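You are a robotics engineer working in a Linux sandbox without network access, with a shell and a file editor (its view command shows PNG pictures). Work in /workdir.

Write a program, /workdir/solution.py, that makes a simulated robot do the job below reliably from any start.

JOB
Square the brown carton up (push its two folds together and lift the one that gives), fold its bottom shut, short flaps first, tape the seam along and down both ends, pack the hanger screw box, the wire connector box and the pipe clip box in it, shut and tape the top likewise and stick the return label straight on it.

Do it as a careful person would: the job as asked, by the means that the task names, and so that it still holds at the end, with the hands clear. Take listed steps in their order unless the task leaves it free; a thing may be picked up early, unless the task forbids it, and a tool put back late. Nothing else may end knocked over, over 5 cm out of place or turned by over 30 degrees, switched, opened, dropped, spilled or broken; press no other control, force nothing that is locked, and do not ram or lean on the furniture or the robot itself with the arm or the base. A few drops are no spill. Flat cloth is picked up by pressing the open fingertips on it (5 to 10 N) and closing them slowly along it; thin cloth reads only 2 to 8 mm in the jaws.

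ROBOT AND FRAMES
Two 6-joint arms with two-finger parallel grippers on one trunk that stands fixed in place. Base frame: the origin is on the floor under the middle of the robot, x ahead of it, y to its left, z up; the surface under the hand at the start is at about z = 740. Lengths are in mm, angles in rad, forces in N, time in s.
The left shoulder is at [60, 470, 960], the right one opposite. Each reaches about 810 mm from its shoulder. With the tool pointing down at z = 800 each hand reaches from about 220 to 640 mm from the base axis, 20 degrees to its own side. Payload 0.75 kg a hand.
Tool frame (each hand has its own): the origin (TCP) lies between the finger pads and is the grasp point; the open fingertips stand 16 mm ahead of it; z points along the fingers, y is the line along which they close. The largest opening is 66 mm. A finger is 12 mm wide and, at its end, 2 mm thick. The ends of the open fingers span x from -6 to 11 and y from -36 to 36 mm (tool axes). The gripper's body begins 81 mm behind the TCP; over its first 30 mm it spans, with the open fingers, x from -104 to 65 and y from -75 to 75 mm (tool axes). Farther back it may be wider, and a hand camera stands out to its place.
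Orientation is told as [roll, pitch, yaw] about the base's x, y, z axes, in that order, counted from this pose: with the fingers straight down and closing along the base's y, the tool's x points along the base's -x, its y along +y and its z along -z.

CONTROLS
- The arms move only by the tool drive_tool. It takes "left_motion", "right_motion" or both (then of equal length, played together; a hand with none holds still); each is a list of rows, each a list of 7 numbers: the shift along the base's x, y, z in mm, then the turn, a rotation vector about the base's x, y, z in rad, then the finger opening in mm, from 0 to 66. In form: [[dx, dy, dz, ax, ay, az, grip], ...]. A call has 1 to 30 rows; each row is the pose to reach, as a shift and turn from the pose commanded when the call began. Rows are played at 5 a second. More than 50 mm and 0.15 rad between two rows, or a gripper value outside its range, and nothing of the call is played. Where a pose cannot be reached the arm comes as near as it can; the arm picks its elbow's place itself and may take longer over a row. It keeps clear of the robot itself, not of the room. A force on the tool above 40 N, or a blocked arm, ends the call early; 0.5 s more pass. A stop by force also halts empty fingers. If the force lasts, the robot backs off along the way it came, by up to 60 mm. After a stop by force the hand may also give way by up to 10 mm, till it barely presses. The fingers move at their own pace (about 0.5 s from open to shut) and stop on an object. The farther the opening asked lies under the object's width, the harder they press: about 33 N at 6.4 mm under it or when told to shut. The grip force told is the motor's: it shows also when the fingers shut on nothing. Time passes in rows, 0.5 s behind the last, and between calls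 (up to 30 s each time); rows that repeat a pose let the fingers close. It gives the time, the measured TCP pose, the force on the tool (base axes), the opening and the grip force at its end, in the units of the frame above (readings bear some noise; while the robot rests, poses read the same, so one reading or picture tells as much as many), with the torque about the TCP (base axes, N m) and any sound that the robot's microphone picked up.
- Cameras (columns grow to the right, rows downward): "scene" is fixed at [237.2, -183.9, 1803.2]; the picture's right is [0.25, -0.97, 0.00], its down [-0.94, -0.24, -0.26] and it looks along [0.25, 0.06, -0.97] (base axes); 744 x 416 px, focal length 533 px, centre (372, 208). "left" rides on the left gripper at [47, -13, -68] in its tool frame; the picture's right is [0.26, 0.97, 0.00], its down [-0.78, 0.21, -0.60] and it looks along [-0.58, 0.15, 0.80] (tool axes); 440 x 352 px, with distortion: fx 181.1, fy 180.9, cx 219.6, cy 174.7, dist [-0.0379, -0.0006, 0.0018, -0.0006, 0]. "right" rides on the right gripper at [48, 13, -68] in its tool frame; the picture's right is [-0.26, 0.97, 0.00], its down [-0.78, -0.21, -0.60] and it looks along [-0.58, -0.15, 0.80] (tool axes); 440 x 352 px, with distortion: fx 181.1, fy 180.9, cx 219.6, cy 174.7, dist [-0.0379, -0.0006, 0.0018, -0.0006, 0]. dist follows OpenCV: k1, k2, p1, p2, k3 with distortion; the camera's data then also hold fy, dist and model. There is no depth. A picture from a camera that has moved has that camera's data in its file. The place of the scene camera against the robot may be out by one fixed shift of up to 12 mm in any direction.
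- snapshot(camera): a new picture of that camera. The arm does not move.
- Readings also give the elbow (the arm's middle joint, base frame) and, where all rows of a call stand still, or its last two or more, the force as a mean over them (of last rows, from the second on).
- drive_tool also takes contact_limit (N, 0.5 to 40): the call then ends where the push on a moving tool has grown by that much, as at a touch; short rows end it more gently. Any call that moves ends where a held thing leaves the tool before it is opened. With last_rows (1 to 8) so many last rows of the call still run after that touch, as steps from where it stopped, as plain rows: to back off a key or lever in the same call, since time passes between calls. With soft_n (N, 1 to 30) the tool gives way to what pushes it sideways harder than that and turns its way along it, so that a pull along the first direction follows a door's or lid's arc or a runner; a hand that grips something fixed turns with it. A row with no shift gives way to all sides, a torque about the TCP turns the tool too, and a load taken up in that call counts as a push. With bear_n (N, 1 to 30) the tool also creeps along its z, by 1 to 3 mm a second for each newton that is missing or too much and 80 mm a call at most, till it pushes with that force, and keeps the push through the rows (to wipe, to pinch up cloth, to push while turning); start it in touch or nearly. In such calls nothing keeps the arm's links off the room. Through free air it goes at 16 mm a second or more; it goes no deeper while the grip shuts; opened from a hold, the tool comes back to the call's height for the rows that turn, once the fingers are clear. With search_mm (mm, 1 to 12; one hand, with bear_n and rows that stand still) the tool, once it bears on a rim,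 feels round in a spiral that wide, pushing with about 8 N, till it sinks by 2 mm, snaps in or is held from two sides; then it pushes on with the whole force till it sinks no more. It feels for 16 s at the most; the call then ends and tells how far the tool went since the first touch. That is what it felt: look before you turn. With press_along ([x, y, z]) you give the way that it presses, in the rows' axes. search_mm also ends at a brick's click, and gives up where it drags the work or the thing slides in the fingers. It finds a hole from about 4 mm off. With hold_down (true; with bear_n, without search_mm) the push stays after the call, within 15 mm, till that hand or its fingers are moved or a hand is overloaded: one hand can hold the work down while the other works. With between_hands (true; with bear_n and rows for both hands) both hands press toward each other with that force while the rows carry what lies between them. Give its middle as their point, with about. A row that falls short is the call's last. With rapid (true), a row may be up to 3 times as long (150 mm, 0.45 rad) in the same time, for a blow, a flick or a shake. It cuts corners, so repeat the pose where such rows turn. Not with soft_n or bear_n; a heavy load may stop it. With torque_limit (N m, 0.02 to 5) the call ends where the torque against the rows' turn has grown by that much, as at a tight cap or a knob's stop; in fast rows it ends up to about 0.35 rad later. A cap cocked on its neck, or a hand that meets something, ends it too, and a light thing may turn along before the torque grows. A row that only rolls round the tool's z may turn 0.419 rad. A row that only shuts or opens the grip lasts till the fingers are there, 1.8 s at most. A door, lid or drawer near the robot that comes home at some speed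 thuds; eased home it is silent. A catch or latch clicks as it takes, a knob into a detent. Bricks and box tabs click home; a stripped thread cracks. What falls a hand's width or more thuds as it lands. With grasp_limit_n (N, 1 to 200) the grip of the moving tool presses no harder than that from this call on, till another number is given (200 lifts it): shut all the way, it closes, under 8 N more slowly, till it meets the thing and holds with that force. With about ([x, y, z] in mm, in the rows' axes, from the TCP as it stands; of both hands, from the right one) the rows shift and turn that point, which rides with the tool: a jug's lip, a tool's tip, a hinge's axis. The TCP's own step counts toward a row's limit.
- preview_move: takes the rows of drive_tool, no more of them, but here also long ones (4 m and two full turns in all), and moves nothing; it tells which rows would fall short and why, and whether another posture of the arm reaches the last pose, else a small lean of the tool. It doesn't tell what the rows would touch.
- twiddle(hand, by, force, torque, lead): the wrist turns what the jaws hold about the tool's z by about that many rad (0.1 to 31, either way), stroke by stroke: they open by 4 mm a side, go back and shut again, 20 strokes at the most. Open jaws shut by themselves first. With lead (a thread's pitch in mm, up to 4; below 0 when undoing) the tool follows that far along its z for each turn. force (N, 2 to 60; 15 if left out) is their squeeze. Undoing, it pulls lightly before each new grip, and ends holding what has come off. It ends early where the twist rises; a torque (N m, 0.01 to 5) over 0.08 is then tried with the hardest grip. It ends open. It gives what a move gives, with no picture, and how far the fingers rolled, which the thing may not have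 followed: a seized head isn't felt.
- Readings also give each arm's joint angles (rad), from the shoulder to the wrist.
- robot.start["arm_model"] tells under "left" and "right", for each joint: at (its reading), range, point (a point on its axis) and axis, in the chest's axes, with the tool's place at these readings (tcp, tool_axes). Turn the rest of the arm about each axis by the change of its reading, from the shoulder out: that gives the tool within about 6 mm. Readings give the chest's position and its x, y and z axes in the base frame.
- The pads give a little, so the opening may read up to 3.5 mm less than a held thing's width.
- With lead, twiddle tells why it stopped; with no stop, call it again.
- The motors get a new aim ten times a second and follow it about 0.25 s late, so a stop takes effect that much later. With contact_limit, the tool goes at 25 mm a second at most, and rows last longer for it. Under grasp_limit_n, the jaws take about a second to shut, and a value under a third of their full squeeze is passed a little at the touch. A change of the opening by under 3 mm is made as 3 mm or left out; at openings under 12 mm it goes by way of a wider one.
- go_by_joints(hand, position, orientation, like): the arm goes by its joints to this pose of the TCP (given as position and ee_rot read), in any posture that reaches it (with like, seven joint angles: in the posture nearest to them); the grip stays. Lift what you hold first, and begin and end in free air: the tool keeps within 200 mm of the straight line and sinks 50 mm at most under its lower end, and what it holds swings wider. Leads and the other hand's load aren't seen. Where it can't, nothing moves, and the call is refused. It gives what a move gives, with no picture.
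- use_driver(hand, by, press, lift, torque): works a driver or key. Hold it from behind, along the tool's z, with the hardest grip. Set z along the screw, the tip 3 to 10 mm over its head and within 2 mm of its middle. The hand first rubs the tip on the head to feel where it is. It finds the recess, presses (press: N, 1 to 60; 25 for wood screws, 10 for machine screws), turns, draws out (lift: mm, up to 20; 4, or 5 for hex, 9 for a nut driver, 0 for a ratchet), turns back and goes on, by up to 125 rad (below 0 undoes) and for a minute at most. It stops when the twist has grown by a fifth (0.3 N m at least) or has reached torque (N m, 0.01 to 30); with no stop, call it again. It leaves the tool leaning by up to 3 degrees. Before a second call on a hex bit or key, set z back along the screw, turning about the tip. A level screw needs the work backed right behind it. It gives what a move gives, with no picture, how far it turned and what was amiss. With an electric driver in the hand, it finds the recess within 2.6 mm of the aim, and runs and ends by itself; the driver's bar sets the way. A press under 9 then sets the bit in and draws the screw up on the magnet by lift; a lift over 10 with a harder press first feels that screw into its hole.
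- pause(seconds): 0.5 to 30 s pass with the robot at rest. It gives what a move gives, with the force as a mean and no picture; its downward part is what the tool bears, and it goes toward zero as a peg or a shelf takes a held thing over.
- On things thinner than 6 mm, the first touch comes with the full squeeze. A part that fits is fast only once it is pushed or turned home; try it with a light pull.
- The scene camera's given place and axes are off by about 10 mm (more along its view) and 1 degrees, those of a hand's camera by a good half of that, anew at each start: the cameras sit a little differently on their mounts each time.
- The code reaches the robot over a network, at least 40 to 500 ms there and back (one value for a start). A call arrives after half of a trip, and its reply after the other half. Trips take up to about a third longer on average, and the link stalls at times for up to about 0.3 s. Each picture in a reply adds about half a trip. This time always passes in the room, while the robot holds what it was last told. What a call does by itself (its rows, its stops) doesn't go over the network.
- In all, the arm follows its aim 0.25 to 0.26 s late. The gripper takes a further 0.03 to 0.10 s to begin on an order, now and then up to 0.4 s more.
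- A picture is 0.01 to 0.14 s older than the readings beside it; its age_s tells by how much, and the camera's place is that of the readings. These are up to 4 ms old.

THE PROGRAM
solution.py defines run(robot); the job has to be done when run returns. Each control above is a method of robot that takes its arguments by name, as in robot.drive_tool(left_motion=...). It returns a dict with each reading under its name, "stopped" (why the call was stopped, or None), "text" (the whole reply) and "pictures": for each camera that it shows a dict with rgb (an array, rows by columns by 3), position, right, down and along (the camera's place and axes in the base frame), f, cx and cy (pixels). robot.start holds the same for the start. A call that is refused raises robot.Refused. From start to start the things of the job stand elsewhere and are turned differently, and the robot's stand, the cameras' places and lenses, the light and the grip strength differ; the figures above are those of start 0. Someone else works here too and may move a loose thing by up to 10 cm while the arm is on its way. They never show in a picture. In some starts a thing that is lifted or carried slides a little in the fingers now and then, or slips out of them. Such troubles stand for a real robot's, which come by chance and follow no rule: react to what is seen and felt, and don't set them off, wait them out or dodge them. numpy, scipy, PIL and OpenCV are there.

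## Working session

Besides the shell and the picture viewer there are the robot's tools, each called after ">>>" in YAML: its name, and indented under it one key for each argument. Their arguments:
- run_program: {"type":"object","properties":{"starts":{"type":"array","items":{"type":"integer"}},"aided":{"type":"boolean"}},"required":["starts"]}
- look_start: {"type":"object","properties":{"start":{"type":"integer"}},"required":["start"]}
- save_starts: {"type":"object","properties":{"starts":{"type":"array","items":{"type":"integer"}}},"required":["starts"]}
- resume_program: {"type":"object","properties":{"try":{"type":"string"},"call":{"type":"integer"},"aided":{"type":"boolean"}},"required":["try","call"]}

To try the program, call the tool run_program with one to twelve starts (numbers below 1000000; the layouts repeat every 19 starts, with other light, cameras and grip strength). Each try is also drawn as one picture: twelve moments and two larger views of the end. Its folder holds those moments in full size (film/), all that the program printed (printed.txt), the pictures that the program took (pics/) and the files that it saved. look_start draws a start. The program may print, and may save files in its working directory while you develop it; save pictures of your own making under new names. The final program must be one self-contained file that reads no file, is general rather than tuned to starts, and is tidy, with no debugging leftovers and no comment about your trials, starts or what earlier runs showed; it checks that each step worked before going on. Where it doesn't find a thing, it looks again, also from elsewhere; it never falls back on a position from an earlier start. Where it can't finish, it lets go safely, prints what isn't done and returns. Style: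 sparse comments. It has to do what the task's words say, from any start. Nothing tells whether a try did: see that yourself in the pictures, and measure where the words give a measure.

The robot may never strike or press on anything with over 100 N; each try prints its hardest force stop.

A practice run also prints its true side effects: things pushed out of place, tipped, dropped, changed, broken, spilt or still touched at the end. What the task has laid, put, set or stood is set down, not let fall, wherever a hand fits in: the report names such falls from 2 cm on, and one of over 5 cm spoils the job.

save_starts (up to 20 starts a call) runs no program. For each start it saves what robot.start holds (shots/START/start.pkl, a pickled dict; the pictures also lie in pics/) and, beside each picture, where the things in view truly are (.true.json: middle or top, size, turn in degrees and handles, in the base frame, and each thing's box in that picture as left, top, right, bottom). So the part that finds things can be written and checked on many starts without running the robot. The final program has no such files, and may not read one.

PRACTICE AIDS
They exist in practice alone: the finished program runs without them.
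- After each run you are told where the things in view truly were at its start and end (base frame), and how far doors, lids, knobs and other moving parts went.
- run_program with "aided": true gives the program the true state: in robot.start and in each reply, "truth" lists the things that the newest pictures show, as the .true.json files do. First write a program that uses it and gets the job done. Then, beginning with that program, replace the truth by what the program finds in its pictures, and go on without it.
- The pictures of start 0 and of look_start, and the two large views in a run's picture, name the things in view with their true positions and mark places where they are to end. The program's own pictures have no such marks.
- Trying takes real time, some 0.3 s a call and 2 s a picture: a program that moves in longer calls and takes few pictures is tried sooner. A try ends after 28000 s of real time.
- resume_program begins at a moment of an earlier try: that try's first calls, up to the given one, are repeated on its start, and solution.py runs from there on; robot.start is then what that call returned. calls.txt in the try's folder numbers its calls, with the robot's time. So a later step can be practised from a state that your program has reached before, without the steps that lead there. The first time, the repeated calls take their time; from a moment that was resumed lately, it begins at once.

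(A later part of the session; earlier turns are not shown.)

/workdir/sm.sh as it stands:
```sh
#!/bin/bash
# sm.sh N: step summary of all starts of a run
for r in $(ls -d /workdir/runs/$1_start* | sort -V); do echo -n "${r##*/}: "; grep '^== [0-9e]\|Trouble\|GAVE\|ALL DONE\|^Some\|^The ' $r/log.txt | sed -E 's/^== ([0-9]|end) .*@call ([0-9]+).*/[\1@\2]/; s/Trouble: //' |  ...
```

>>> run_program:
  starts: [41,42,44,45,46,52,40,47,50,51,53,55]
  aided: true

```text
start 41: the program ran to its end; ended at 531 s after 275 calls; force stops 1, the hardest at 44 N; side effects: rt carton front bottom is still touched; rt carton right bottom is still touched; picture: runs/127_start41/film.png
truly, at the start (base frame, mm): hanger screw box middle [370.0, 111.0, 760.0], turned -33.0 degrees; brown carton inside top [516.0, -328.0, 828.0], turned -84.0 degrees; wire connector box middle [438.0, -18.0, 760.0], turned 97.0 degrees; pipe clip box middle [412.0, -131.0, 758.0], turned -9.0 degrees; return label middle [615.0, -61.0, 815.0], turned -94.0 degrees; brown carton front bottom flap middle [467.0, -333.0, 742.0], turned to 0.0 degrees (shut 90.0, open 0.0); brown carton left bottom flap middle [467.0, -297.0, 749.0], turned to 0.0 degrees (shut 90.0, open 0.0); brown carton back bottom flap middle [484.0, -502.0, 752.0], turned to 0.0 degrees (shut 90.0, open 0.0); brown carton left wall middle [557.0, -288.0, 749.0], turned to 2.0 degrees (shut 90.0, open 0.0); brown carton back wall middle [578.0, -492.0, 752.0], turned to 178.0 degrees (shut 90.0, open 0.0); label feeder middle [641.0, -63.0, 777.0], turned -94.0 degrees; brown carton left top flap middle [646.0, -279.0, 749.0], turned to 0.0 degrees (shut 90.0, open 0.0); brown carton front top flap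 middle [654.0, -314.0, 742.0], turned to 0.0 degrees (shut 90.0, open 0.0); brown carton back top flap middle [671.0, -483.0, 752.0], turned to 0.0 degrees (shut 90.0, open 0.0)
truly, at the end (base frame, mm): brown carton middle [266.0, -591.0, 979.0], turned 23.0 degrees; hanger screw box middle [523.0, 262.0, 760.0], turned 1.0 degrees; wire connector box middle [401.0, 263.0, 760.0], turned -180.0 degrees; pipe clip box middle [573.0, 172.0, 758.0], turned 90.0 degrees; return label middle [615.0, -61.0, 815.0], turned -95.0 degrees; brown carton front bottom flap middle [199.0, -574.0, 1042.0], turned to -14.3 degrees (shut 90.0, open 0.0); brown carton right bottom flap middle [299.0, -447.0, 1092.0], turned to 11.3 degrees (shut 90.0, open 0.0); brown carton right wall middle [369.0, -473.0, 1043.0], turned to 72.0 degrees (shut 90.0, open 0.0); brown carton front top flap middle [334.0, -619.0, 921.0], turned to -0.9 degrees (shut 90.0, open 0.0); brown carton back bottom flap middle [236.0, -394.0, 1002.0], turned to -5.9 degrees (shut 90.0, open 0.0); brown carton left bottom flap middle [137.0, -518.0, 938.0], turned to 1.3 degrees (shut 90.0, open 0.0); brown carton back wall middle [304.0, -425.0, 945.0], turned to 108.0 degrees (shut 90.0, open 0.0); brown carton right top flap middle [434.0, -499.0, 987.0], turned to 0.0 degrees (shut 90.0, open 0.0); brown carton left wall middle [201.0, -544.0, 882.0], turned to 72.0 degrees (shut 90.0, open 0.0); brown carton back top flap middle [372.0, -452.0, 886.0], turned to -1.1 degrees (shut 90.0, open 0.0); brown carton left top flap middle [267.0, -570.0, 826.0], turned to 0.7 degrees (shut 90.0, open 0.0)
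truly, parts that move: brown carton front bottom flap turns from 90 (shut) to 0 (open) degrees: 0 at the start, -14.7 to 0.4 on the way, -14.3 at the end; brown carton left bottom flap turns from 90 (shut) to 0 (open) degrees: 0 at the start, -0.2 to 7.6 on the way, 1.3 at the end; brown carton back bottom flap turns from 90 (shut) to 0 (open) degrees: 0 at the start, -16.8 to 0.1 on the way, -5.9 at the end; brown carton left wall turns from 90 (shut) to 0 (open) degrees: 2 at the start, 2 to 135 on the way, 72 at the end; brown carton back wall turns from 90 (shut) to 0 (open) degrees: 178 at the start, 45 to 178 on the way, 108 at the end; brown carton left top flap turns from 90 (shut) to 0 (open) degrees: 0 at the start, -0.1 to 0.8 on the way, 0.7 at the end; brown carton front top flap turns from 90 (shut) to 0 (open) degrees: 0 at the start, -4.8 to 0.8 on the way, -0.9 at the end; brown carton back top flap turns from 90 (shut) to 0 (open) degrees: 0 at the start, -3 to 0.1 on the way, -1.1 at the end

start 42: the program ran to its end; ended at 420 s after 240 calls; force stops 1, the hardest at 40 N; side effects: none; picture: runs/127_start42/film.png
truly, at the start (base frame, mm): brown carton middle [452.0, -375.0, 742.0], turned -93.0 degrees; hanger screw box middle [348.0, 64.0, 760.0], turned 90.0 degrees; brown carton inside top [408.0, -372.0, 828.0], turned -93.0 degrees; wire connector box middle [610.0, -177.0, 760.0], turned 15.0 degrees; pipe clip box middle [464.0, -52.0, 758.0], turned -113.0 degrees; return label middle [587.0, -34.0, 815.0], turned -81.0 degrees; brown carton left bottom flap middle [364.0, -335.0, 749.0], turned to 0.0 degrees (shut 90.0, open 0.0); brown carton front bottom flap middle [358.0, -369.0, 742.0],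 turned to 0.0 degrees (shut 90.0, open 0.0); brown carton left wall middle [454.0, -340.0, 749.0], turned to 2.0 degrees (shut 90.0, open 0.0); brown carton back bottom flap middle [348.0, -539.0, 752.0], turned to 0.0 degrees (shut 90.0, open 0.0); brown carton back wall middle [442.0, -545.0, 752.0], turned to 178.0 degrees (shut 90.0, open 0.0); brown carton left top flap middle [544.0, -345.0, 749.0], turned to 0.0 degrees (shut 90.0, open 0.0); brown carton front top flap middle [546.0, -381.0, 742.0], turned to 0.0 degrees (shut 90.0, open 0.0); brown carton back top flap middle [536.0, -550.0, 752.0], turned to 0.0 degrees (shut 90.0, open 0.0)
truly, at the end (base frame, mm): brown carton middle [253.0, -109.0, 876.0], turned -60.0 degrees; hanger screw box middle [594.0, 182.0, 760.0], turned -180.0 degrees; brown carton inside top [328.0, -65.0, 921.0], turned -60.0 degrees; wire connector box middle [370.0, 183.0, 760.0], turned 179.0 degrees; pipe clip box middle [475.0, 182.0, 758.0], turned -1.0 degrees; return label middle [587.0, -34.0, 815.0], turned -81.0 degrees; brown carton right bottom flap middle [395.0, -185.0, 966.0], turned to 1.4 degrees (shut 90.0, open 0.0)
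truly, parts that move: brown carton left bottom flap turns from 90 (shut) to 0 (open) degrees: 0 at the start, -0.2 to 0.2 on the way, 0.2 at the end; brown carton front bottom flap turns from 90 (shut) to 0 (open) degrees: 0 at the start, 0 to 0.3 on the way, 0.3 at the end; brown carton left wall turns from 90 (shut) to 0 (open) degrees: 2 at the start, 2 to 135 on the way, 78.9 at the end; brown carton back bottom flap turns from 90 (shut) to 0 (open) degrees: 0 at the start, 0 to 0.2 on the way, 0.2 at the end; brown carton back wall turns from 90 (shut) to 0 (open) degrees: 178 at the start, 45 to 178 on the way, 101.1 at the end; brown carton left top flap turns from 90 (shut) to 0 (open) degrees: 0 at the start, -0.1 to 1.1 on the way, 1.1 at the end; brown carton front top flap turns from 90 (shut) to 0 (open) degrees: 0 at the start, 0 to 1 on the way, 1 at the end; brown carton back top flap turns from 90 (shut) to 0 (open) degrees: 0 at the start, 0 to 0.3 on the way, 0.3 at the end

start 44: the program ran to its end; ended at 566 s after 335 calls; force stops 0; side effects: none; picture: runs/127_start44/film.png
truly, at the start (base frame, mm): brown carton middle [380.0, -304.0, 742.0], turned -82.0 degrees; hanger screw box middle [245.0, -114.0, 760.0], turned 113.0 degrees; brown carton inside top [336.0, -310.0, 828.0], turned -82.0 degrees; wire connector box middle [346.0, -65.0, 760.0], turned -73.0 degrees; pipe clip box middle [414.0, 110.0, 758.0], turned -59.0 degrees; return label middle [526.0, -131.0, 815.0], turned -62.0 degrees; brown carton back wall middle [403.0, -472.0, 752.0], turned to 178.0 degrees (shut 90.0, open 0.0); brown carton front bottom flap middle [287.0, -316.0, 742.0], turned to 0.0 degrees (shut 90.0, open 0.0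); brown carton back bottom flap middle [310.0, -484.0, 752.0], turned to 0.0 degrees (shut 90.0, open 0.0); brown carton left wall middle [376.0, -269.0, 749.0], turned to 2.0 degrees (shut 90.0, open 0.0); brown carton left bottom flap middle [287.0, -281.0, 749.0], turned to 0.0 degrees (shut 90.0, open 0.0); brown carton front top flap middle [473.0, -291.0, 742.0], turned to 0.0 degrees (shut 90.0, open 0.0); brown carton back top flap middle [496.0, -460.0, 752.0], turned to 0.0 degrees (shut 90.0, open 0.0); brown carton left top flap middle [465.0, -257.0, 749.0], turned to 0.0 degrees (shut 90.0, open 0.0); label feeder middle [548.0, -118.0, 777.0], turned -62.0 degrees; red tape gun middle [439.0, -676.0, 769.0], turned 13.0 degrees
truly, at the end (base frame, mm): brown carton middle [380.0, -304.0, 742.0], turned -82.0 degrees; hanger screw box middle [245.0, -114.0, 760.0], turned 113.0 degrees; brown carton inside top [336.0, -310.0, 828.0], turned -82.0 degrees; wire connector box middle [609.0, 253.0, 760.0], turned 0.0 degrees; pipe clip box middle [516.0, 248.0, 758.0], turned 2.0 degrees; return label middle [526.0, -131.0, 815.0], turned -62.0 degrees; brown carton back bottom flap middle [310.0, -484.0, 752.0], turned to 0.0 degrees (shut 90.0, open 0.0); brown carton back wall middle [403.0, -472.0, 752.0], turned to 178.0 degrees (shut 90.0, open 0.0); brown carton back top flap middle [496.0, -460.0, 752.0], turned to 0.0 degrees (shut 90.0, open 0.0); red tape gun middle [439.0, -764.0, 769.0], turned 14.0 degrees; brown carton front bottom flap middle [287.0, -316.0, 742.0], turned to 0.0 degrees (shut 90.0, open 0.0); brown carton left bottom flap middle [287.0, -281.0, 749.0], turned to 0.0 degrees (shut 90.0, open 0.0)
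truly, parts that move: brown carton back wall turns from 90 (shut) to 0 (open) degrees: 178 at the start, 178 to 178 on the way, 178 at the end; brown carton front bottom flap turns from 90 (shut) to 0 (open) degrees: 0 at the start, 0 to 0 on the way, 0 at the end; brown carton back bottom flap turns from 90 (shut) to 0 (open) degrees: 0 at the start, 0 to 0 on the way, 0 at the end; brown carton left wall turns from 90 (shut) to 0 (open) degrees: 2 at the start, 2 to 2 on the way, 2 at the end; brown carton left bottom flap turns from 90 (shut) to 0 (open) degrees: 0 at the start, 0 to 0 on the way, 0 at the end; brown carton front top flap turns from 90 (shut) to 0 (open) degrees: 0 at the start, 0 to 0 on the way, 0 at the end; brown carton back top flap turns from 90 (shut) to 0 (open) degrees: 0 at the start, 0 to 0 on the way, 0 at the end; brown carton left top flap turns from 90 (shut) to 0 (open) degrees: 0 at the start, 0 to 0 on the way, 0 at the end

start 45: the program ran to its end; ended at 520 s after 273 calls; force stops 6, the hardest at 59 N; side effects: none; picture: runs/127_start45/film.png
truly, at the start (base frame, mm): brown carton middle [490.0, -387.0, 742.0], turned -72.0 degrees; hanger screw box middle [321.0, -33.0, 760.0], turned 163.0 degrees; brown carton inside top [448.0, -401.0, 828.0], turned -72.0 degrees; wire connector box middle [477.0, 54.0, 760.0], turned 143.0 degrees; pipe clip box middle [315.0, -216.0, 758.0], turned 151.0 degrees; return label middle [558.0, -148.0, 815.0], turned -107.0 degrees; brown carton left bottom flap middle [394.0, -382.0, 749.0], turned to 0.0 degrees (shut 90.0, open 0.0); brown carton front bottom flap middle [401.0, -416.0, 742.0], turned to 0.0 degrees (shut 90.0, open 0.0); label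 feeder middle [583.0, -156.0, 777.0], turned -107.0 degrees; brown carton left wall middle [479.0, -353.0, 749.0], turned to 2.0 degrees (shut 90.0, open 0.0); brown carton left top flap middle [564.0, -325.0, 749.0], turned to 0.0 degrees (shut 90.0, open 0.0); brown carton back bottom flap middle [455.0, -578.0, 752.0], turned to 0.0 degrees (shut 90.0, open 0.0); brown carton front top flap middle [579.0, -357.0, 742.0], turned to 0.0 degrees (shut 90.0, open 0.0)
truly, at the end (base frame, mm): brown carton middle [512.0, 93.0, 876.0], turned -158.0 degrees; hanger screw box middle [363.0, 210.0, 760.0], turned 179.0 degrees; brown carton inside top [544.0, 12.0, 921.0], turned -158.0 degrees; wire connector box middle [485.0, 230.0, 760.0], turned -165.0 degrees; pipe clip box middle [590.0, 210.0, 758.0], turned -4.0 degrees; return label middle [558.0, -148.0, 815.0], turned -107.0 degrees; brown carton front bottom flap middle [512.0, 92.0, 970.0], turned to 1.5 degrees (shut 90.0, open 0.0)
truly, parts that move: brown carton left bottom flap turns from 90 (shut) to 0 (open) degrees: 0 at the start, -0.2 to 118.6 on the way, 65.9 at the end; brown carton front bottom flap turns from 90 (shut) to 0 (open) degrees: 0 at the start, -1.2 to 2.1 on the way, 1.5 at the end; brown carton left wall turns from 90 (shut) to 0 (open) degrees: 2 at the start, 2 to 135 on the way, 92.8 at the end; brown carton left top flap turns from 90 (shut) to 0 (open) degrees: 0 at the start, -0.2 to 0 on the way, -0.1 at the end; brown carton back bottom flap turns from 90 (shut) to 0 (open) degrees: 0 at the start, -5.6 to 0.2 on the way, -1.3 at the end; brown carton front top flap turns from 90 (shut) to 0 (open) degrees: 0 at the start, -3.5 to 0.4 on the way, 0.4 at the end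; brown carton back wall turns from 90 (shut) to 0 (open) degrees: 178 at the start, 45 to 178 on the way, 87.2 at the end; brown carton back top flap turns from 90 (shut) to 0 (open) degrees: 0 at the start, -0.4 to 3.3 on the way, 0.5 at the end

start 46: the program ran to its end; ended at 1820 s after 1005 calls; force stops 0; side effects: none; picture: runs/127_start46/film.png
truly, at the start (base frame, mm): brown carton middle [449.0, -309.0, 742.0], turned -79.0 degrees; hanger screw box middle [378.0, 168.0, 760.0], turned -101.0 degrees; brown carton inside top [405.0, -318.0, 828.0], turned -79.0 degrees; wire connector box middle [445.0, 16.0, 760.0], turned -90.0 degrees; pipe clip box middle [391.0, -130.0, 758.0], turned -4.0 degrees; return label middle [531.0, -9.0, 815.0], turned -96.0 degrees; label feeder middle [557.0, -11.0, 777.0], turned -96.0 degrees; brown carton left bottom flap middle [353.0, -292.0, 749.0], turned to 0.0 degrees (shut 90.0, open 0.0); brown carton front bottom flap middle [357.0, -327.0, 742.0], turned to 0.0 degrees (shut 90.0, open 0.0); brown carton left wall middle [442.0, -274.0, 749.0], turned to 2.0 degrees (shut 90.0, open 0.0); brown carton back bottom flap middle [390.0, -494.0, 752.0], turned to 0.0 degrees (shut 90.0, open 0.0); brown carton left top flap middle [530.0, -256.0, 749.0], turned to 0.0 degrees (shut 90.0, open 0.0); brown carton back wall middle [482.0, -475.0, 752.0], turned to 178.0 degrees (shut 90.0, open 0.0); brown carton front top flap middle [541.0, -290.0, 742.0], turned to 0.0 degrees (shut 90.0, open 0.0); brown carton back top flap middle [574.0, -457.0, 752.0], turned to 0.0 degrees (shut 90.0, open 0.0)
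truly, at the end (base frame, mm): brown carton middle [463.0, 240.0, 792.0], turned -90.0 degrees; return label middle [332.0, 236.0, 845.0], turned 0.0 degrees; brown carton left top flap middle [379.0, 317.0, 834.0], turned to 96.4 degrees (shut 90.0, open 0.0); brown carton left wall middle [377.0, 360.0, 792.0], turned to 87.8 degrees (shut 90.0, open 0.0); brown carton back top flap middle [333.0, 235.0, 843.0], turned to 90.2 degrees (shut 90.0, open 0.0); brown carton front top flap middle [420.0, 241.0, 843.0], turned to 90.1 degrees (shut 90.0, open 0.0); brown carton back wall middle [290.0, 235.0, 792.0], turned to 92.2 degrees (shut 90.0, open 0.0); brown carton right top flap middle [375.0, 159.0, 839.0], turned to 89.9 degrees (shut 90.0, open 0.0); red tape gun middle [524.0, -725.0, 769.0], turned 24.0 degrees
truly, parts that move: brown carton left bottom flap turns from 90 (shut) to 0 (open) degrees: 0 at the start, -0.1 to 162.5 on the way, 89.7 at the end; brown carton front bottom flap turns from 90 (shut) to 0 (open) degrees: 0 at the start, -0.1 to 90.5 on the way, 90 at the end; brown carton left wall turns from 90 (shut) to 0 (open) degrees: 2 at the start, 2 to 135 on the way, 87.8 at the end; brown carton back bottom flap turns from 90 (shut) to 0 (open) degrees: 0 at the start, -0.4 to 90.4 on the way, 90 at the end; brown carton left top flap turns from 90 (shut) to 0 (open) degrees: 0 at the start, -0.4 to 161.9 on the way, 96.4 at the end; brown carton back wall turns from 90 (shut) to 0 (open) degrees: 178 at the start, 45 to 178 on the way, 92.2 at the end; brown carton front top flap turns from 90 (shut) to 0 (open) degrees: 0 at the start, -32.8 to 90.3 on the way, 90.1 at the end; brown carton back top flap turns from 90 (shut) to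 0 (open) degrees: 0 at the start, -3.1 to 90.5 on the way, 90.2 at the end

start 52: the program ran to its end; ended at 740 s after 443 calls; force stops 1, the hardest at 40 N; side effects: rt gun is still touched; picture: runs/127_start52/film.png
truly, at the start (base frame, mm): brown carton middle [449.0, -262.0, 742.0], turned -104.0 degrees; hanger screw box middle [351.0, 96.0, 760.0], turned -93.0 degrees; brown carton inside top [406.0, -251.0, 828.0], turned -104.0 degrees; wire connector box middle [475.0, 209.0, 760.0], turned 83.0 degrees; pipe clip box middle [372.0, -27.0, 758.0], turned -175.0 degrees; return label middle [509.0, -2.0, 815.0], turned -59.0 degrees; brown carton left bottom flap middle [370.0, -205.0, 749.0], turned to 0.0 degrees (shut 90.0, open 0.0); brown carton front bottom flap middle [358.0, -238.0, 742.0], turned to 0.0 degrees (shut 90.0, open 0.0); brown carton left wall middle [457.0, -228.0, 749.0], turned to 2.0 degrees (shut 90.0, open 0.0); label feeder middle [531.0, 11.0, 777.0], turned -59.0 degrees; brown carton back bottom flap middle [315.0, -403.0, 752.0], turned to 0.0 degrees (shut 90.0, open 0.0); brown carton left top flap middle [545.0, -250.0, 749.0], turned to 0.0 degrees (shut 90.0, open 0.0); brown carton front top flap middle [540.0, -285.0, 742.0], turned to 0.0 degrees (shut 90.0, open 0.0); brown carton back wall middle [406.0, -426.0, 752.0], turned to 178.0 degrees (shut 90.0, open 0.0); brown carton back top flap middle [497.0, -450.0, 752.0], turned to 0.0 degrees (shut 90.0, open 0.0)
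truly, at the end (base frame, mm): brown carton middle [272.0, -111.0, 876.0], turned -85.0 degrees; hanger screw box middle [468.0, 332.0, 760.0], turned 0.0 degrees; brown carton inside top [358.0, -104.0, 921.0], turned -85.0 degrees; wire connector box middle [475.0, 209.0, 760.0], turned 83.0 degrees; pipe clip box middle [588.0, 336.0, 758.0], turned -178.0 degrees; return label middle [509.0, -2.0, 815.0], turned -59.0 degrees; brown carton right wall middle [369.0, -228.0, 876.0], turned to 88.4 degrees (shut 90.0, open 0.0); brown carton right bottom flap middle [366.0, -185.0, 919.0], turned to 95.8 degrees (shut 90.0, open 0.0); red tape gun middle [6.0, 206.0, 882.0], turned -4.0 degrees
truly, parts that move: brown carton left bottom flap turns from 90 (shut) to 0 (open) degrees: 0 at the start, -0.2 to 161.8 on the way, 95.9 at the end; brown carton front bottom flap turns from 90 (shut) to 0 (open) degrees: 0 at the start, -1.5 to 90.5 on the way, 90.5 at the end; brown carton left wall turns from 90 (shut) to 0 (open) degrees: 2 at the start, 2 to 135 on the way, 88.4 at the end; brown carton back bottom flap turns from 90 (shut) to 0 (open) degrees: 0 at the start, -1.9 to 90.5 on the way, 90.5 at the end; brown carton left top flap turns from 90 (shut) to 0 (open) degrees: 0 at the start, -0.2 to 1.1 on the way, 1.1 at the end; brown carton front top flap turns from 90 (shut) to 0 (open) degrees: 0 at the start, -1.3 to 4.2 on the way, 0.5 at the end; brown carton back wall turns from 90 (shut) to 0 (open) degrees: 178 at the start, 45 to 178 on the way, 91.6 at the end; brown carton back top flap turns from 90 (shut) to 0 (open) degrees: 0 at the start, 0 to 6.9 on the way, 5.5 at the end

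start 40: the program ran to its end; ended at 1618 s after 851 calls; force stops 0; side effects: rt label is still touched; picture: runs/127_start40/film.png
truly, at the start (base frame, mm): brown carton middle [447.0, -212.0, 742.0], turned -95.0 degrees; hanger screw box middle [294.0, -19.0, 760.0], turned 108.0 degrees; brown carton inside top [402.0, -208.0, 828.0], turned -95.0 degrees; wire connector box middle [452.0, 189.0, 760.0], turned 29.0 degrees; pipe clip box middle [400.0, 37.0, 758.0], turned -53.0 degrees; return label middle [582.0, 50.0, 815.0], turned -126.0 degrees; brown carton left bottom flap middle [360.0, -169.0, 749.0], turned to 0.0 degrees (shut 90.0, open 0.0); brown carton front bottom flap middle [353.0, -204.0, 742.0], turned to 0.0 degrees (shut 90.0, open 0.0); brown carton left wall middle [450.0, -177.0, 749.0], turned to 2.0 degrees (shut 90.0, open 0.0); brown carton back bottom flap middle [339.0, -373.0, 752.0], turned to 0.0 degrees (shut 90.0, open 0.0); brown carton back wall middle [432.0, -381.0, 752.0], turned to 178.0 degrees (shut 90.0, open 0.0); label feeder middle [603.0, 35.0, 777.0], turned -126.0 degrees; brown carton left top flap middle [539.0, -184.0, 749.0], turned to 0.0 degrees (shut 90.0, open 0.0); brown carton front top flap middle [540.0, -220.0, 742.0], turned to 0.0 degrees (shut 90.0, open 0.0); brown carton back top flap middle [526.0, -389.0, 752.0], turned to 0.0 degrees (shut 90.0, open 0.0)
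truly, at the end (base frame, mm): brown carton middle [469.0, -285.0, 792.0], turned -106.0 degrees; return label middle [303.0, 464.0, 1032.0], turned 8.0 degrees; brown carton right top flap middle [361.0, -339.0, 839.0], turned to 89.9 degrees (shut 90.0, open 0.0); brown carton right wall middle [351.0, -381.0, 792.0], turned to 87.7 degrees (shut 90.0, open 0.0); brown carton back top flap middle [342.0, -255.0, 843.0], turned to 90.2 degrees (shut 90.0, open 0.0); brown carton front top flap middle [427.0, -273.0, 843.0], turned to 90.2 degrees (shut 90.0, open 0.0); red tape gun middle [509.0, -619.0, 769.0], turned 22.0 degrees; brown carton back wall middle [300.0, -243.0, 792.0], turned to 92.3 degrees (shut 90.0, open 0.0)
truly, parts that move: brown carton left bottom flap turns from 90 (shut) to 0 (open) degrees: 0 at the start, -0.1 to 162.7 on the way, 89.7 at the end; brown carton front bottom flap turns from 90 (shut) to 0 (open) degrees: 0 at the start, 0 to 90.4 on the way, 90 at the end; brown carton left wall turns from 90 (shut) to 0 (open) degrees: 2 at the start, 2 to 135 on the way, 87.7 at the end; brown carton back bottom flap turns from 90 (shut) to 0 (open) degrees: 0 at the start, 0 to 90.5 on the way, 90 at the end; brown carton back wall turns from 90 (shut) to 0 (open) degrees: 178 at the start, 45 to 178 on the way, 92.3 at the end; brown carton left top flap turns from 90 (shut) to 0 (open) degrees: 0 at the start, -2.3 to 130.1 on the way, 89.9 at the end; brown carton front top flap turns from 90 (shut) to 0 (open) degrees: 0 at the start, -44.7 to 90.3 on the way, 90.2 at the end; brown carton back top flap turns from 90 (shut) to 0 (open) degrees: 0 at the start, -1.4 to 90.3 on the way, 90.2 at the end

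start 47: the program ran to its end; ended at 1074 s after 366 calls; force stops 0; side effects: rt clips on the floor; picture: runs/127_start47/film.png
truly, at the start (base frame, mm): brown carton middle [460.0, -228.0, 742.0], turned -86.0 degrees; hanger screw box middle [366.0, 9.0, 760.0], turned 63.0 degrees; brown carton inside top [416.0, -232.0, 828.0], turned -86.0 degrees; wire connector box middle [389.0, 156.0, 760.0], turned 180.0 degrees; pipe clip box middle [484.0, -45.0, 758.0], turned -179.0 degrees; return label middle [559.0, 74.0, 815.0], turned -88.0 degrees; label feeder middle [585.0, 75.0, 777.0], turned -88.0 degrees; brown carton left bottom flap middle [368.0, -200.0, 749.0], turned to 0.0 degrees (shut 90.0, open 0.0); brown carton front bottom flap middle [366.0, -235.0, 742.0], turned to 0.0 degrees (shut 90.0, open 0.0); brown carton left wall middle [457.0, -193.0, 749.0], turned to 2.0 degrees (shut 90.0, open 0.0); brown carton back bottom flap middle [379.0, -405.0, 752.0], turned to 0.0 degrees (shut 90.0, open 0.0); brown carton back wall middle [473.0, -398.0, 752.0], turned to 178.0 degrees (shut 90.0, open 0.0); brown carton left top flap middle [547.0, -187.0, 749.0], turned to 0.0 degrees (shut 90.0, open 0.0); brown carton front top flap middle [554.0, -221.0, 742.0], turned to 0.0 degrees (shut 90.0, open 0.0); brown carton back top flap middle [566.0, -391.0, 752.0], turned to 0.0 degrees (shut 90.0, open 0.0)
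truly, at the end (base frame, mm): hanger screw box middle [450.0, 43.0, 792.0], turned 179.0 degrees; brown carton inside top [416.0, -232.0, 828.0], turned -86.0 degrees; wire connector box middle [495.0, 42.0, 782.0], turned -7.0 degrees; pipe clip box middle [362.0, -15.0, 18.0], turned -116.0 degrees; return label middle [571.0, 74.0, 823.0], turned -85.0 degrees; brown carton back bottom flap middle [379.0, -405.0, 752.0], turned to 0.0 degrees (shut 90.0, open 0.0); brown carton back wall middle [473.0, -398.0, 752.0], turned to 178.0 degrees (shut 90.0, open 0.0)
truly, parts that move: brown carton left bottom flap turns from 90 (shut) to 0 (open) degrees: 0 at the start, 0 to 0 on the way, 0 at the end; brown carton front bottom flap turns from 90 (shut) to 0 (open) degrees: 0 at the start, 0 to 0 on the way, 0 at the end; brown carton left wall turns from 90 (shut) to 0 (open) degrees: 2 at the start, 2 to 2 on the way, 2 at the end; brown carton back bottom flap turns from 90 (shut) to 0 (open) degrees: 0 at the start, 0 to 0 on the way, 0 at the end; brown carton back wall turns from 90 (shut) to 0 (open) degrees: 178 at the start, 178 to 178 on the way, 178 at the end; brown carton left top flap turns from 90 (shut) to 0 (open) degrees: 0 at the start, 0 to 0 on the way, 0 at the end; brown carton front top flap turns from 90 (shut) to 0 (open) degrees: 0 at the start, 0 to 0 on the way, 0 at the end; brown carton back top flap turns from 90 (shut) to 0 (open) degrees: 0 at the start, 0 to 0 on the way, 0 at the end

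start 50: the program ran to its end; ended at 1157 s after 802 calls; force stops 0; side effects: rt gun is still touched; picture: runs/127_start50/film.png
truly, at the start (base frame, mm): hanger screw box middle [371.0, 75.0, 760.0], turned 82.0 degrees; brown carton inside top [493.0, -273.0, 828.0], turned -103.0 degrees; wire connector box middle [473.0, 34.0, 760.0], turned -37.0 degrees; pipe clip box middle [483.0, -72.0, 758.0], turned 103.0 degrees; return label middle [570.0, -20.0, 815.0], turned -90.0 degrees; brown carton back bottom flap middle [408.0, -429.0, 752.0], turned to 0.0 degrees (shut 90.0, open 0.0); brown carton back wall middle [500.0, -449.0, 752.0], turned to 178.0 degrees (shut 90.0, open 0.0); brown carton front bottom flap middle [445.0, -263.0, 742.0], turned to 0.0 degrees (shut 90.0, open 0.0); brown carton left bottom flap middle [457.0, -229.0, 749.0], turned to 0.0 degrees (shut 90.0, open 0.0); brown carton left wall middle [545.0, -249.0, 749.0], turned to 2.0 degrees (shut 90.0, open 0.0); brown carton back top flap middle [592.0, -469.0, 752.0], turned to 0.0 degrees (shut 90.0, open 0.0); brown carton front top flap middle [629.0, -303.0, 742.0], turned to 0.0 degrees (shut 90.0, open 0.0); brown carton left top flap middle [632.0, -268.0, 749.0], turned to 0.0 degrees (shut 90.0, open 0.0); label feeder middle [596.0, -20.0, 777.0], turned -90.0 degrees
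truly, at the end (base frame, mm): brown carton middle [303.0, -170.0, 876.0], turned -80.0 degrees; hanger screw box middle [526.0, 315.0, 760.0], turned 180.0 degrees; brown carton inside top [388.0, -154.0, 921.0], turned -80.0 degrees; wire connector box middle [499.0, 226.0, 760.0], turned -89.0 degrees; pipe clip box middle [408.0, 314.0, 758.0], turned -179.0 degrees; return label middle [570.0, -20.0, 815.0], turned -90.0 degrees; red tape gun middle [-14.0, -329.0, 882.0], turned -1.0 degrees; brown carton front bottom flap middle [345.0, -162.0, 927.0], turned to 90.6 degrees (shut 90.0, open 0.0)
truly, parts that move: brown carton back bottom flap turns from 90 (shut) to 0 (open) degrees: 0 at the start, -1.7 to 90.7 on the way, 90.5 at the end; brown carton back wall turns from 90 (shut) to 0 (open) degrees: 178 at the start, 45 to 178 on the way, 89.8 at the end; brown carton front bottom flap turns from 90 (shut) to 0 (open) degrees: 0 at the start, -1.7 to 90.7 on the way, 90.6 at the end; brown carton left bottom flap turns from 90 (shut) to 0 (open) degrees: 0 at the start, -0.1 to 163 on the way, 95 at the end; brown carton left wall turns from 90 (shut) to 0 (open) degrees: 2 at the start, 2 to 135 on the way, 90.2 at the end; brown carton back top flap turns from 90 (shut) to 0 (open) degrees: 0 at the start, -0.4 to 9.4 on the way, -0.4 at the end; brown carton front top flap turns from 90 (shut) to 0 (open) degrees: 0 at the start, -5.2 to 7.7 on the way, 1.4 at the end; brown carton left top flap turns from 90 (shut) to 0 (open) degrees: 0 at the start, -0.2 to 0 on the way, -0.1 at the end

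start 51: the program ran to its end; ended at 2651 s after 1778 calls; force stops 0; side effects: none; picture: runs/127_start51/film.png
truly, at the start (base frame, mm): brown carton middle [450.0, -238.0, 742.0], turned -85.0 degrees; hanger screw box middle [342.0, 116.0, 760.0], turned 77.0 degrees; brown carton inside top [406.0, -242.0, 828.0], turned -85.0 degrees; wire connector box middle [474.0, 124.0, 760.0], turned 95.0 degrees; pipe clip box middle [354.0, -37.0, 758.0], turned 9.0 degrees; return label middle [605.0, 19.0, 815.0], turned -66.0 degrees; brown carton front bottom flap middle [357.0, -246.0, 742.0], turned to 0.0 degrees (shut 90.0, open 0.0); brown carton left bottom flap middle [357.0, -211.0, 749.0], turned to 0.0 degrees (shut 90.0, open 0.0); brown carton left wall middle [447.0, -203.0, 749.0], turned to 2.0 degrees (shut 90.0, open 0.0); brown carton back bottom flap middle [372.0, -415.0, 752.0], turned to 0.0 degrees (shut 90.0, open 0.0); brown carton back wall middle [465.0, -407.0, 752.0], turned to 178.0 degrees (shut 90.0, open 0.0); brown carton left top flap middle [536.0, -195.0, 749.0], turned to 0.0 degrees (shut 90.0, open 0.0); brown carton front top flap middle [543.0, -229.0, 742.0], turned to 0.0 degrees (shut 90.0, open 0.0); brown carton back top flap middle [559.0, -399.0, 752.0], turned to 0.0 degrees (shut 90.0, open 0.0); label feeder middle [628.0, 29.0, 777.0], turned -66.0 degrees
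truly, at the end (base frame, mm): brown carton middle [496.0, 24.0, 792.0], turned -86.0 degrees; return label middle [605.0, 19.0, 815.0], turned -66.0 degrees; red tape gun middle [534.0, -687.0, 769.0], turned 3.0 degrees
truly, parts that move: brown carton front bottom flap turns from 90 (shut) to 0 (open) degrees: 0 at the start, -0.4 to 90.4 on the way, 90 at the end; brown carton left bottom flap turns from 90 (shut) to 0 (open) degrees: 0 at the start, -0.3 to 163.3 on the way, 89.7 at the end; brown carton left wall turns from 90 (shut) to 0 (open) degrees: 2 at the start, 2 to 135 on the way, 88.2 at the end; brown carton back bottom flap turns from 90 (shut) to 0 (open) degrees: 0 at the start, -0.3 to 90.3 on the way, 90 at the end; brown carton back wall turns from 90 (shut) to 0 (open) degrees: 178 at the start, 45 to 178 on the way, 91.8 at the end; brown carton left top flap turns from 90 (shut) to 0 (open) degrees: 0 at the start, -0.4 to 162.9 on the way, 98.3 at the end; brown carton front top flap turns from 90 (shut) to 0 (open) degrees: 0 at the start, -34.5 to 90.3 on the way, 90.3 at the end; brown carton back top flap turns from 90 (shut) to 0 (open) degrees: 0 at the start, -1.2 to 90.5 on the way, 90.3 at the end

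start 53: the program ran to its end; ended at 2148 s after 1238 calls; force stops 2, the hardest at 40 N; side effects: none; picture: runs/127_start53/film.png
truly, at the start (base frame, mm): brown carton middle [418.0, -254.0, 742.0], turned -66.0 degrees; hanger screw box middle [344.0, 67.0, 760.0], turned -82.0 degrees; brown carton inside top [377.0, -272.0, 828.0], turned -66.0 degrees; wire connector box middle [493.0, 138.0, 760.0], turned 22.0 degrees; pipe clip box middle [452.0, -35.0, 758.0], turned -3.0 degrees; return label middle [641.0, -62.0, 815.0], turned -112.0 degrees; brown carton left bottom flap middle [322.0, -259.0, 749.0], turned to 0.0 degrees (shut 90.0, open 0.0); brown carton front bottom flap middle [333.0, -292.0, 742.0], turned to 0.0 degrees (shut 90.0, open 0.0); brown carton left wall middle [404.0, -222.0, 749.0], turned to 2.0 degrees (shut 90.0, open 0.0); brown carton back bottom flap middle [402.0, -447.0, 752.0], turned to 0.0 degrees (shut 90.0, open 0.0); brown carton back wall middle [488.0, -409.0, 752.0], turned to 178.0 degrees (shut 90.0, open 0.0); brown carton left top flap middle [486.0, -185.0, 749.0], turned to 0.0 degrees (shut 90.0, open 0.0); brown carton front top flap middle [504.0, -215.0, 742.0], turned to 0.0 degrees (shut 90.0, open 0.0); brown carton back top flap middle [573.0, -370.0, 752.0], turned to 0.0 degrees (shut 90.0, open 0.0); label feeder middle [665.0, -71.0, 777.0], turned -112.0 degrees
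truly, at the end (base frame, mm): brown carton middle [479.0, -234.0, 792.0], turned -96.0 degrees; return label middle [351.0, -223.0, 845.0], turned 176.0 degrees; brown carton right top flap middle [383.0, -306.0, 839.0], turned to 89.9 degrees (shut 90.0, open 0.0); brown carton right wall middle [380.0, -349.0, 792.0], turned to 87.8 degrees (shut 90.0, open 0.0); brown carton back top flap middle [349.0, -227.0, 843.0], turned to 90.2 degrees (shut 90.0, open 0.0); red tape gun middle [542.0, -641.0, 769.0], turned 26.0 degrees
truly, parts that move: brown carton left bottom flap turns from 90 (shut) to 0 (open) degrees: 0 at the start, -0.8 to 162.3 on the way, 89.7 at the end; brown carton front bottom flap turns from 90 (shut) to 0 (open) degrees: 0 at the start, -1.7 to 90.5 on the way, 90 at the end; brown carton left wall turns from 90 (shut) to 0 (open) degrees: 2 at the start, 2 to 135 on the way, 87.8 at the end; brown carton back bottom flap turns from 90 (shut) to 0 (open) degrees: 0 at the start, -1.6 to 90.6 on the way, 90 at the end; brown carton back wall turns from 90 (shut) to 0 (open) degrees: 178 at the start, 45 to 178 on the way, 92.2 at the end; brown carton left top flap turns from 90 (shut) to 0 (open) degrees: 0 at the start, -2.4 to 130.1 on the way, 89.9 at the end; brown carton front top flap turns from 90 (shut) to 0 (open) degrees: 0 at the start, -41.5 to 90.3 on the way, 90.1 at the end; brown carton back top flap turns from 90 (shut) to 0 (open) degrees: 0 at the start, -1.7 to 90.3 on the way, 90.2 at the end

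start 55: the program ran to its end; ended at 1482 s after 909 calls; force stops 0; side effects: none; picture: runs/127_start55/film.png
truly, at the start (base frame, mm): brown carton middle [511.0, -266.0, 742.0], turned -81.0 degrees; hanger screw box middle [329.0, -19.0, 760.0], turned 95.0 degrees; brown carton inside top [466.0, -273.0, 828.0], turned -81.0 degrees; wire connector box middle [490.0, 113.0, 760.0], turned 65.0 degrees; pipe clip box middle [444.0, -80.0, 758.0], turned -81.0 degrees; return label middle [570.0, -20.0, 815.0], turned -90.0 degrees; brown carton back bottom flap middle [443.0, -448.0, 752.0], turned to 0.0 degrees (shut 90.0, open 0.0); brown carton front bottom flap middle [418.0, -280.0, 742.0], turned to 0.0 degrees (shut 90.0, open 0.0); brown carton left bottom flap middle [416.0, -245.0, 749.0], turned to 0.0 degrees (shut 90.0, open 0.0); label feeder middle [596.0, -20.0, 777.0], turned -90.0 degrees; brown carton back wall middle [536.0, -434.0, 752.0], turned to 178.0 degrees (shut 90.0, open 0.0); brown carton left wall middle [505.0, -231.0, 749.0], turned to 2.0 degrees (shut 90.0, open 0.0); brown carton back top flap middle [629.0, -420.0, 752.0], turned to 0.0 degrees (shut 90.0, open 0.0); brown carton front top flap middle [603.0, -252.0, 742.0], turned to 0.0 degrees (shut 90.0, open 0.0); brown carton left top flap middle [594.0, -218.0, 749.0], turned to 0.0 degrees (shut 90.0, open 0.0); red tape gun middle [494.0, -696.0, 769.0], turned 10.0 degrees
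truly, at the end (base frame, mm): brown carton middle [467.0, 207.0, 792.0], turned -87.0 degrees; brown carton inside top [381.0, 202.0, 748.0], turned -87.0 degrees; return label middle [339.0, 199.0, 845.0], turned 1.0 degrees; brown carton left top flap middle [375.0, 283.0, 834.0], turned to 96.4 degrees (shut 90.0, open 0.0); brown carton left wall middle [373.0, 326.0, 792.0], turned to 91.6 degrees (shut 90.0, open 0.0); brown carton back top flap middle [337.0, 204.0, 843.0], turned to 90.2 degrees (shut 90.0, open 0.0); brown carton front top flap middle [424.0, 204.0, 843.0], turned to 90.1 degrees (shut 90.0, open 0.0); brown carton back wall middle [294.0, 201.0, 792.0], turned to 88.4 degrees (shut 90.0, open 0.0); red tape gun middle [495.0, -698.0, 769.0], turned 10.0 degrees; brown carton right top flap middle [386.0, 126.0, 839.0], turned to 90.0 degrees (shut 90.0, open 0.0)
truly, parts that move: brown carton back bottom flap turns from 90 (shut) to 0 (open) degrees: 0 at the start, 0 to 90.6 on the way, 90 at the end; brown carton front bottom flap turns from 90 (shut) to 0 (open) degrees: 0 at the start, -0.3 to 90.4 on the way, 90 at the end; brown carton left bottom flap turns from 90 (shut) to 0 (open) degrees: 0 at the start, -0.2 to 162.6 on the way, 89.7 at the end; brown carton back wall turns from 90 (shut) to 0 (open) degrees: 178 at the start, 45 to 178 on the way, 88.4 at the end; brown carton left wall turns from 90 (shut) to 0 (open) degrees: 2 at the start, 2 to 135 on the way, 91.6 at the end; brown carton back top flap turns from 90 (shut) to 0 (open) degrees: 0 at the start, -1.5 to 90.5 on the way, 90.2 at the end; brown carton front top flap turns from 90 (shut) to 0 (open) degrees: 0 at the start, -42.5 to 90.3 on the way, 90.1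 at the end; brown carton left top flap turns from 90 (shut) to 0 (open) degrees: 0 at the start, -1.4 to 162.8 on the way, 96.4 at the end
```

```bash
cd /workdir && ./sm.sh 127 330; for r in 41 42 45; do sed -n '/^base/,/Trouble/p' runs/127_start$r/log.txt | head -16 | grep -v '^#.*g60$' | cut -c1-135; done
```

```text
127_start40: [0@0] [1@73] [2@154] [3@411] [4@431] [5@453] [6@473] [7@495] [8@516] [9@763] the carton slipped from the hands. an arm was stopped on its way. an arm was stopped on its way. an arm was stopped on its way. an arm was stopped on its way. an arm was stopped on its way. GAVE UP [end@851] 

127_start41: [0@0] [1@131] the carton slipped from the hands. [2@196] the carton is not where it stood. the carton is not where it stood. the carton is not where it stood. the carton is not where it stood. the carton is not where it stood. the carton is not where it stood. GAVE UP [end@275] 

127_start42: [0@0] [1@121] the carton slipped from the hands. [2@197] an arm was stopped on its way. an arm was stopped on its way. an arm was stopped on its way. an arm was stopped on its way. an arm was stopped on its way. an arm was stopped on its way. GAVE UP an arm was stopped on its way. an arm was stopped on its way. an arm was stoppe

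127_start44: [0@0] the hanger screw box could not be picked up. the hanger screw box could not be picked up. the hanger screw box could not be picked up. the hanger screw box could not be picked up. the hanger screw box could not be picked up. the hanger screw box could not be picked up. GAVE UP [end@335] 

127_start45: [0@0] [1@112] the carton slipped from the hands. [2@203] the carton slipped from the hands. an arm was stopped on its way. the carton slipped from the hands. the carton slipped from the hands. the carton slipped from the hands. the carton slipped from the hands. GAVE UP [end@273] 

127_start46: [0@0] [1@138] [2@231] [3@488] [4@508] [5@529] [6@582] [7@623] [8@661] [9@914] ALL DONE [end@1005] 

127_start47: [0@0] the pipe clip box is out of reach. an arm was stopped on its way. an arm was stopped on its way. an arm was stopped on its way. an arm was stopped on its way. an arm was stopped on its way. GAVE UP [end@366] 

127_start50: [0@0] [1@123] [2@233] the tape does not take. some of the seam is bare. an arm was stopped on its way. an arm was stopped on its way. an arm was stopped on its way. an arm was stopped on its way. GAVE UP an arm was stopped on its way. an arm was stopped on its way. an arm was stopped on its way. an arm was stopped on its way. an

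127_start51: [0@0] [1@75] [2@145] the tape does not take. the tape does not take. the tape does not take. the tape does not take. the tape does not take. [3@925] [4@945] [5@967] [6@988] [7@1008] [8@1029] the tape does not take. the tape does not take. the tape does not take. the tape does not take. the tape does not take. the tape does not t

127_start52: [0@0] [1@72] [2@196] the tape does not take. an arm was stopped on its way. an arm was stopped on its way. an arm was stopped on its way. an arm was stopped on its way. an arm was stopped on its way. GAVE UP an arm was stopped on its way. an arm was stopped on its way. an arm was stopped on its way. an arm was stopped on its way

127_start53: [0@0] [1@102] the carton would not square up. [2@396] a short flap stands up. the tape does not take. [3@787] [4@807] [5@829] [6@850] [7@870] [8@903] [9@1142] ALL DONE [end@1238] 

127_start55: [0@0] [1@99] [2@210] [3@461] [4@481] [5@503] [6@523] [7@545] [8@566] [9@813] ALL DONE [end@909] 

base {'left': (270, True), 'right': (120, False)}
#187 L(375,-63,854) lag(-12,8,10) F(-9,20,10) g59 R(387,-342,844) lag(-1,-8,4) F(5,-12,-5) g60 bear10
#188 L(375,-63,854) lag(-13,9,10) F(-10,20,10) g59 R(387,-343,844) lag(-1,-7,4) F(5,-11,-5) g60 bear10
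span 248.5 [array([120.9,  13.2,   7.1]), array([-127.3,    5.8,   -2.6])]
#189 L(381,-64,855) lag(-19,3,17) F(3,6,-12) g60 R(391,-343,868) lag(-9,4,5) F(7,-13,-9) g60 bear10
#190 L(410,10,961) lag(-36,0,7) F(7,12,-8) g59 R(398,-274,965) lag(-16,4,7) F(4,-17,-5) g60 bear10
#191 L(407,51,908) lag(-3,27,-9) F(-8,7,1) g60 R(402,-174,892) lag(1,-25,1) F(-6,-3,5) g60 bear10
Trouble: the carton slipped from the hands.
base {'left': (180, True), 'right': (180, False)}
base {'left': (270, True), 'right': (120, False)}
#188 L(361,-158,848) lag(-12,8,12) F(-9,22,9) g60 R(377,-440,841) lag(3,-4,7) F(6,-13,-9) g60 bear10
#189 L(363,-158,847) lag(-14,8,12) F(-9,23,8) g60 R(377,-440,841) lag(2,-4,7) F(6,-15,-9) g60 bear10
span 250.2 [array([119.8,  14.3,   0.6]), array([-130. ,    1.5,   -5.5])]
#190 L(347,-93,847) lag(-22,3,24) F(6,4,-14) g60 R(361,-374,868) lag(-8,6,4) F(6,-16,-8) g60 bear10
#191 L(380,-4,957) lag(-28,-1,14) F(3,13,-6) g60 R(376,-289,964) lag(-11,4,8) F(5,-16,-5) g60 bear10
#192 L(398,58,902) lag(-1,18,1) F(-6,6,1) g60 R(395,-181,891) lag(5,-19,2) F(-5,-2,6) g60 bear10
Trouble: the carton slipped from the hands.
base {'left': (180, True), 'right': (180, False)}
base {'left': (270, True), 'right': (120, False)}
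#194 L(344,-171,847) lag(-14,8,11) F(-9,23,8) g60 R(354,-452,841) lag(4,-6,7) F(5,-14,-8) g60 bear10
#195 L(344,-171,847) lag(-15,8,11) F(-8,22,8) g60 R(354,-452,842) lag(5,-6,7) F(5,-14,-8) g60 bear10
span 249.3 [array([120. ,  14.4,   0.3]), array([-128.7,   -2. ,   -5.5])]
#196 L(338,-94,848) lag(-22,5,24) F(5,4,-15) g60 R(348,-374,867) lag(-3,6,5) F(6,-17,-7) g60 bear10
#197 L(356,-5,959) lag(-27,-0,11) F(2,13,-8) g60 R(345,-288,965) lag(-5,3,9) F(5,-16,-7) g60 bear10
#198 L(359,58,906) lag(6,24,-1) F(-7,6,3) g60 R(352,-184,890) lag(8,-17,0) F(-5,-2,6) g60 bear10
Trouble: the carton slipped from the hands.
base {'left': (0, True), 'right': (180, False)}
```

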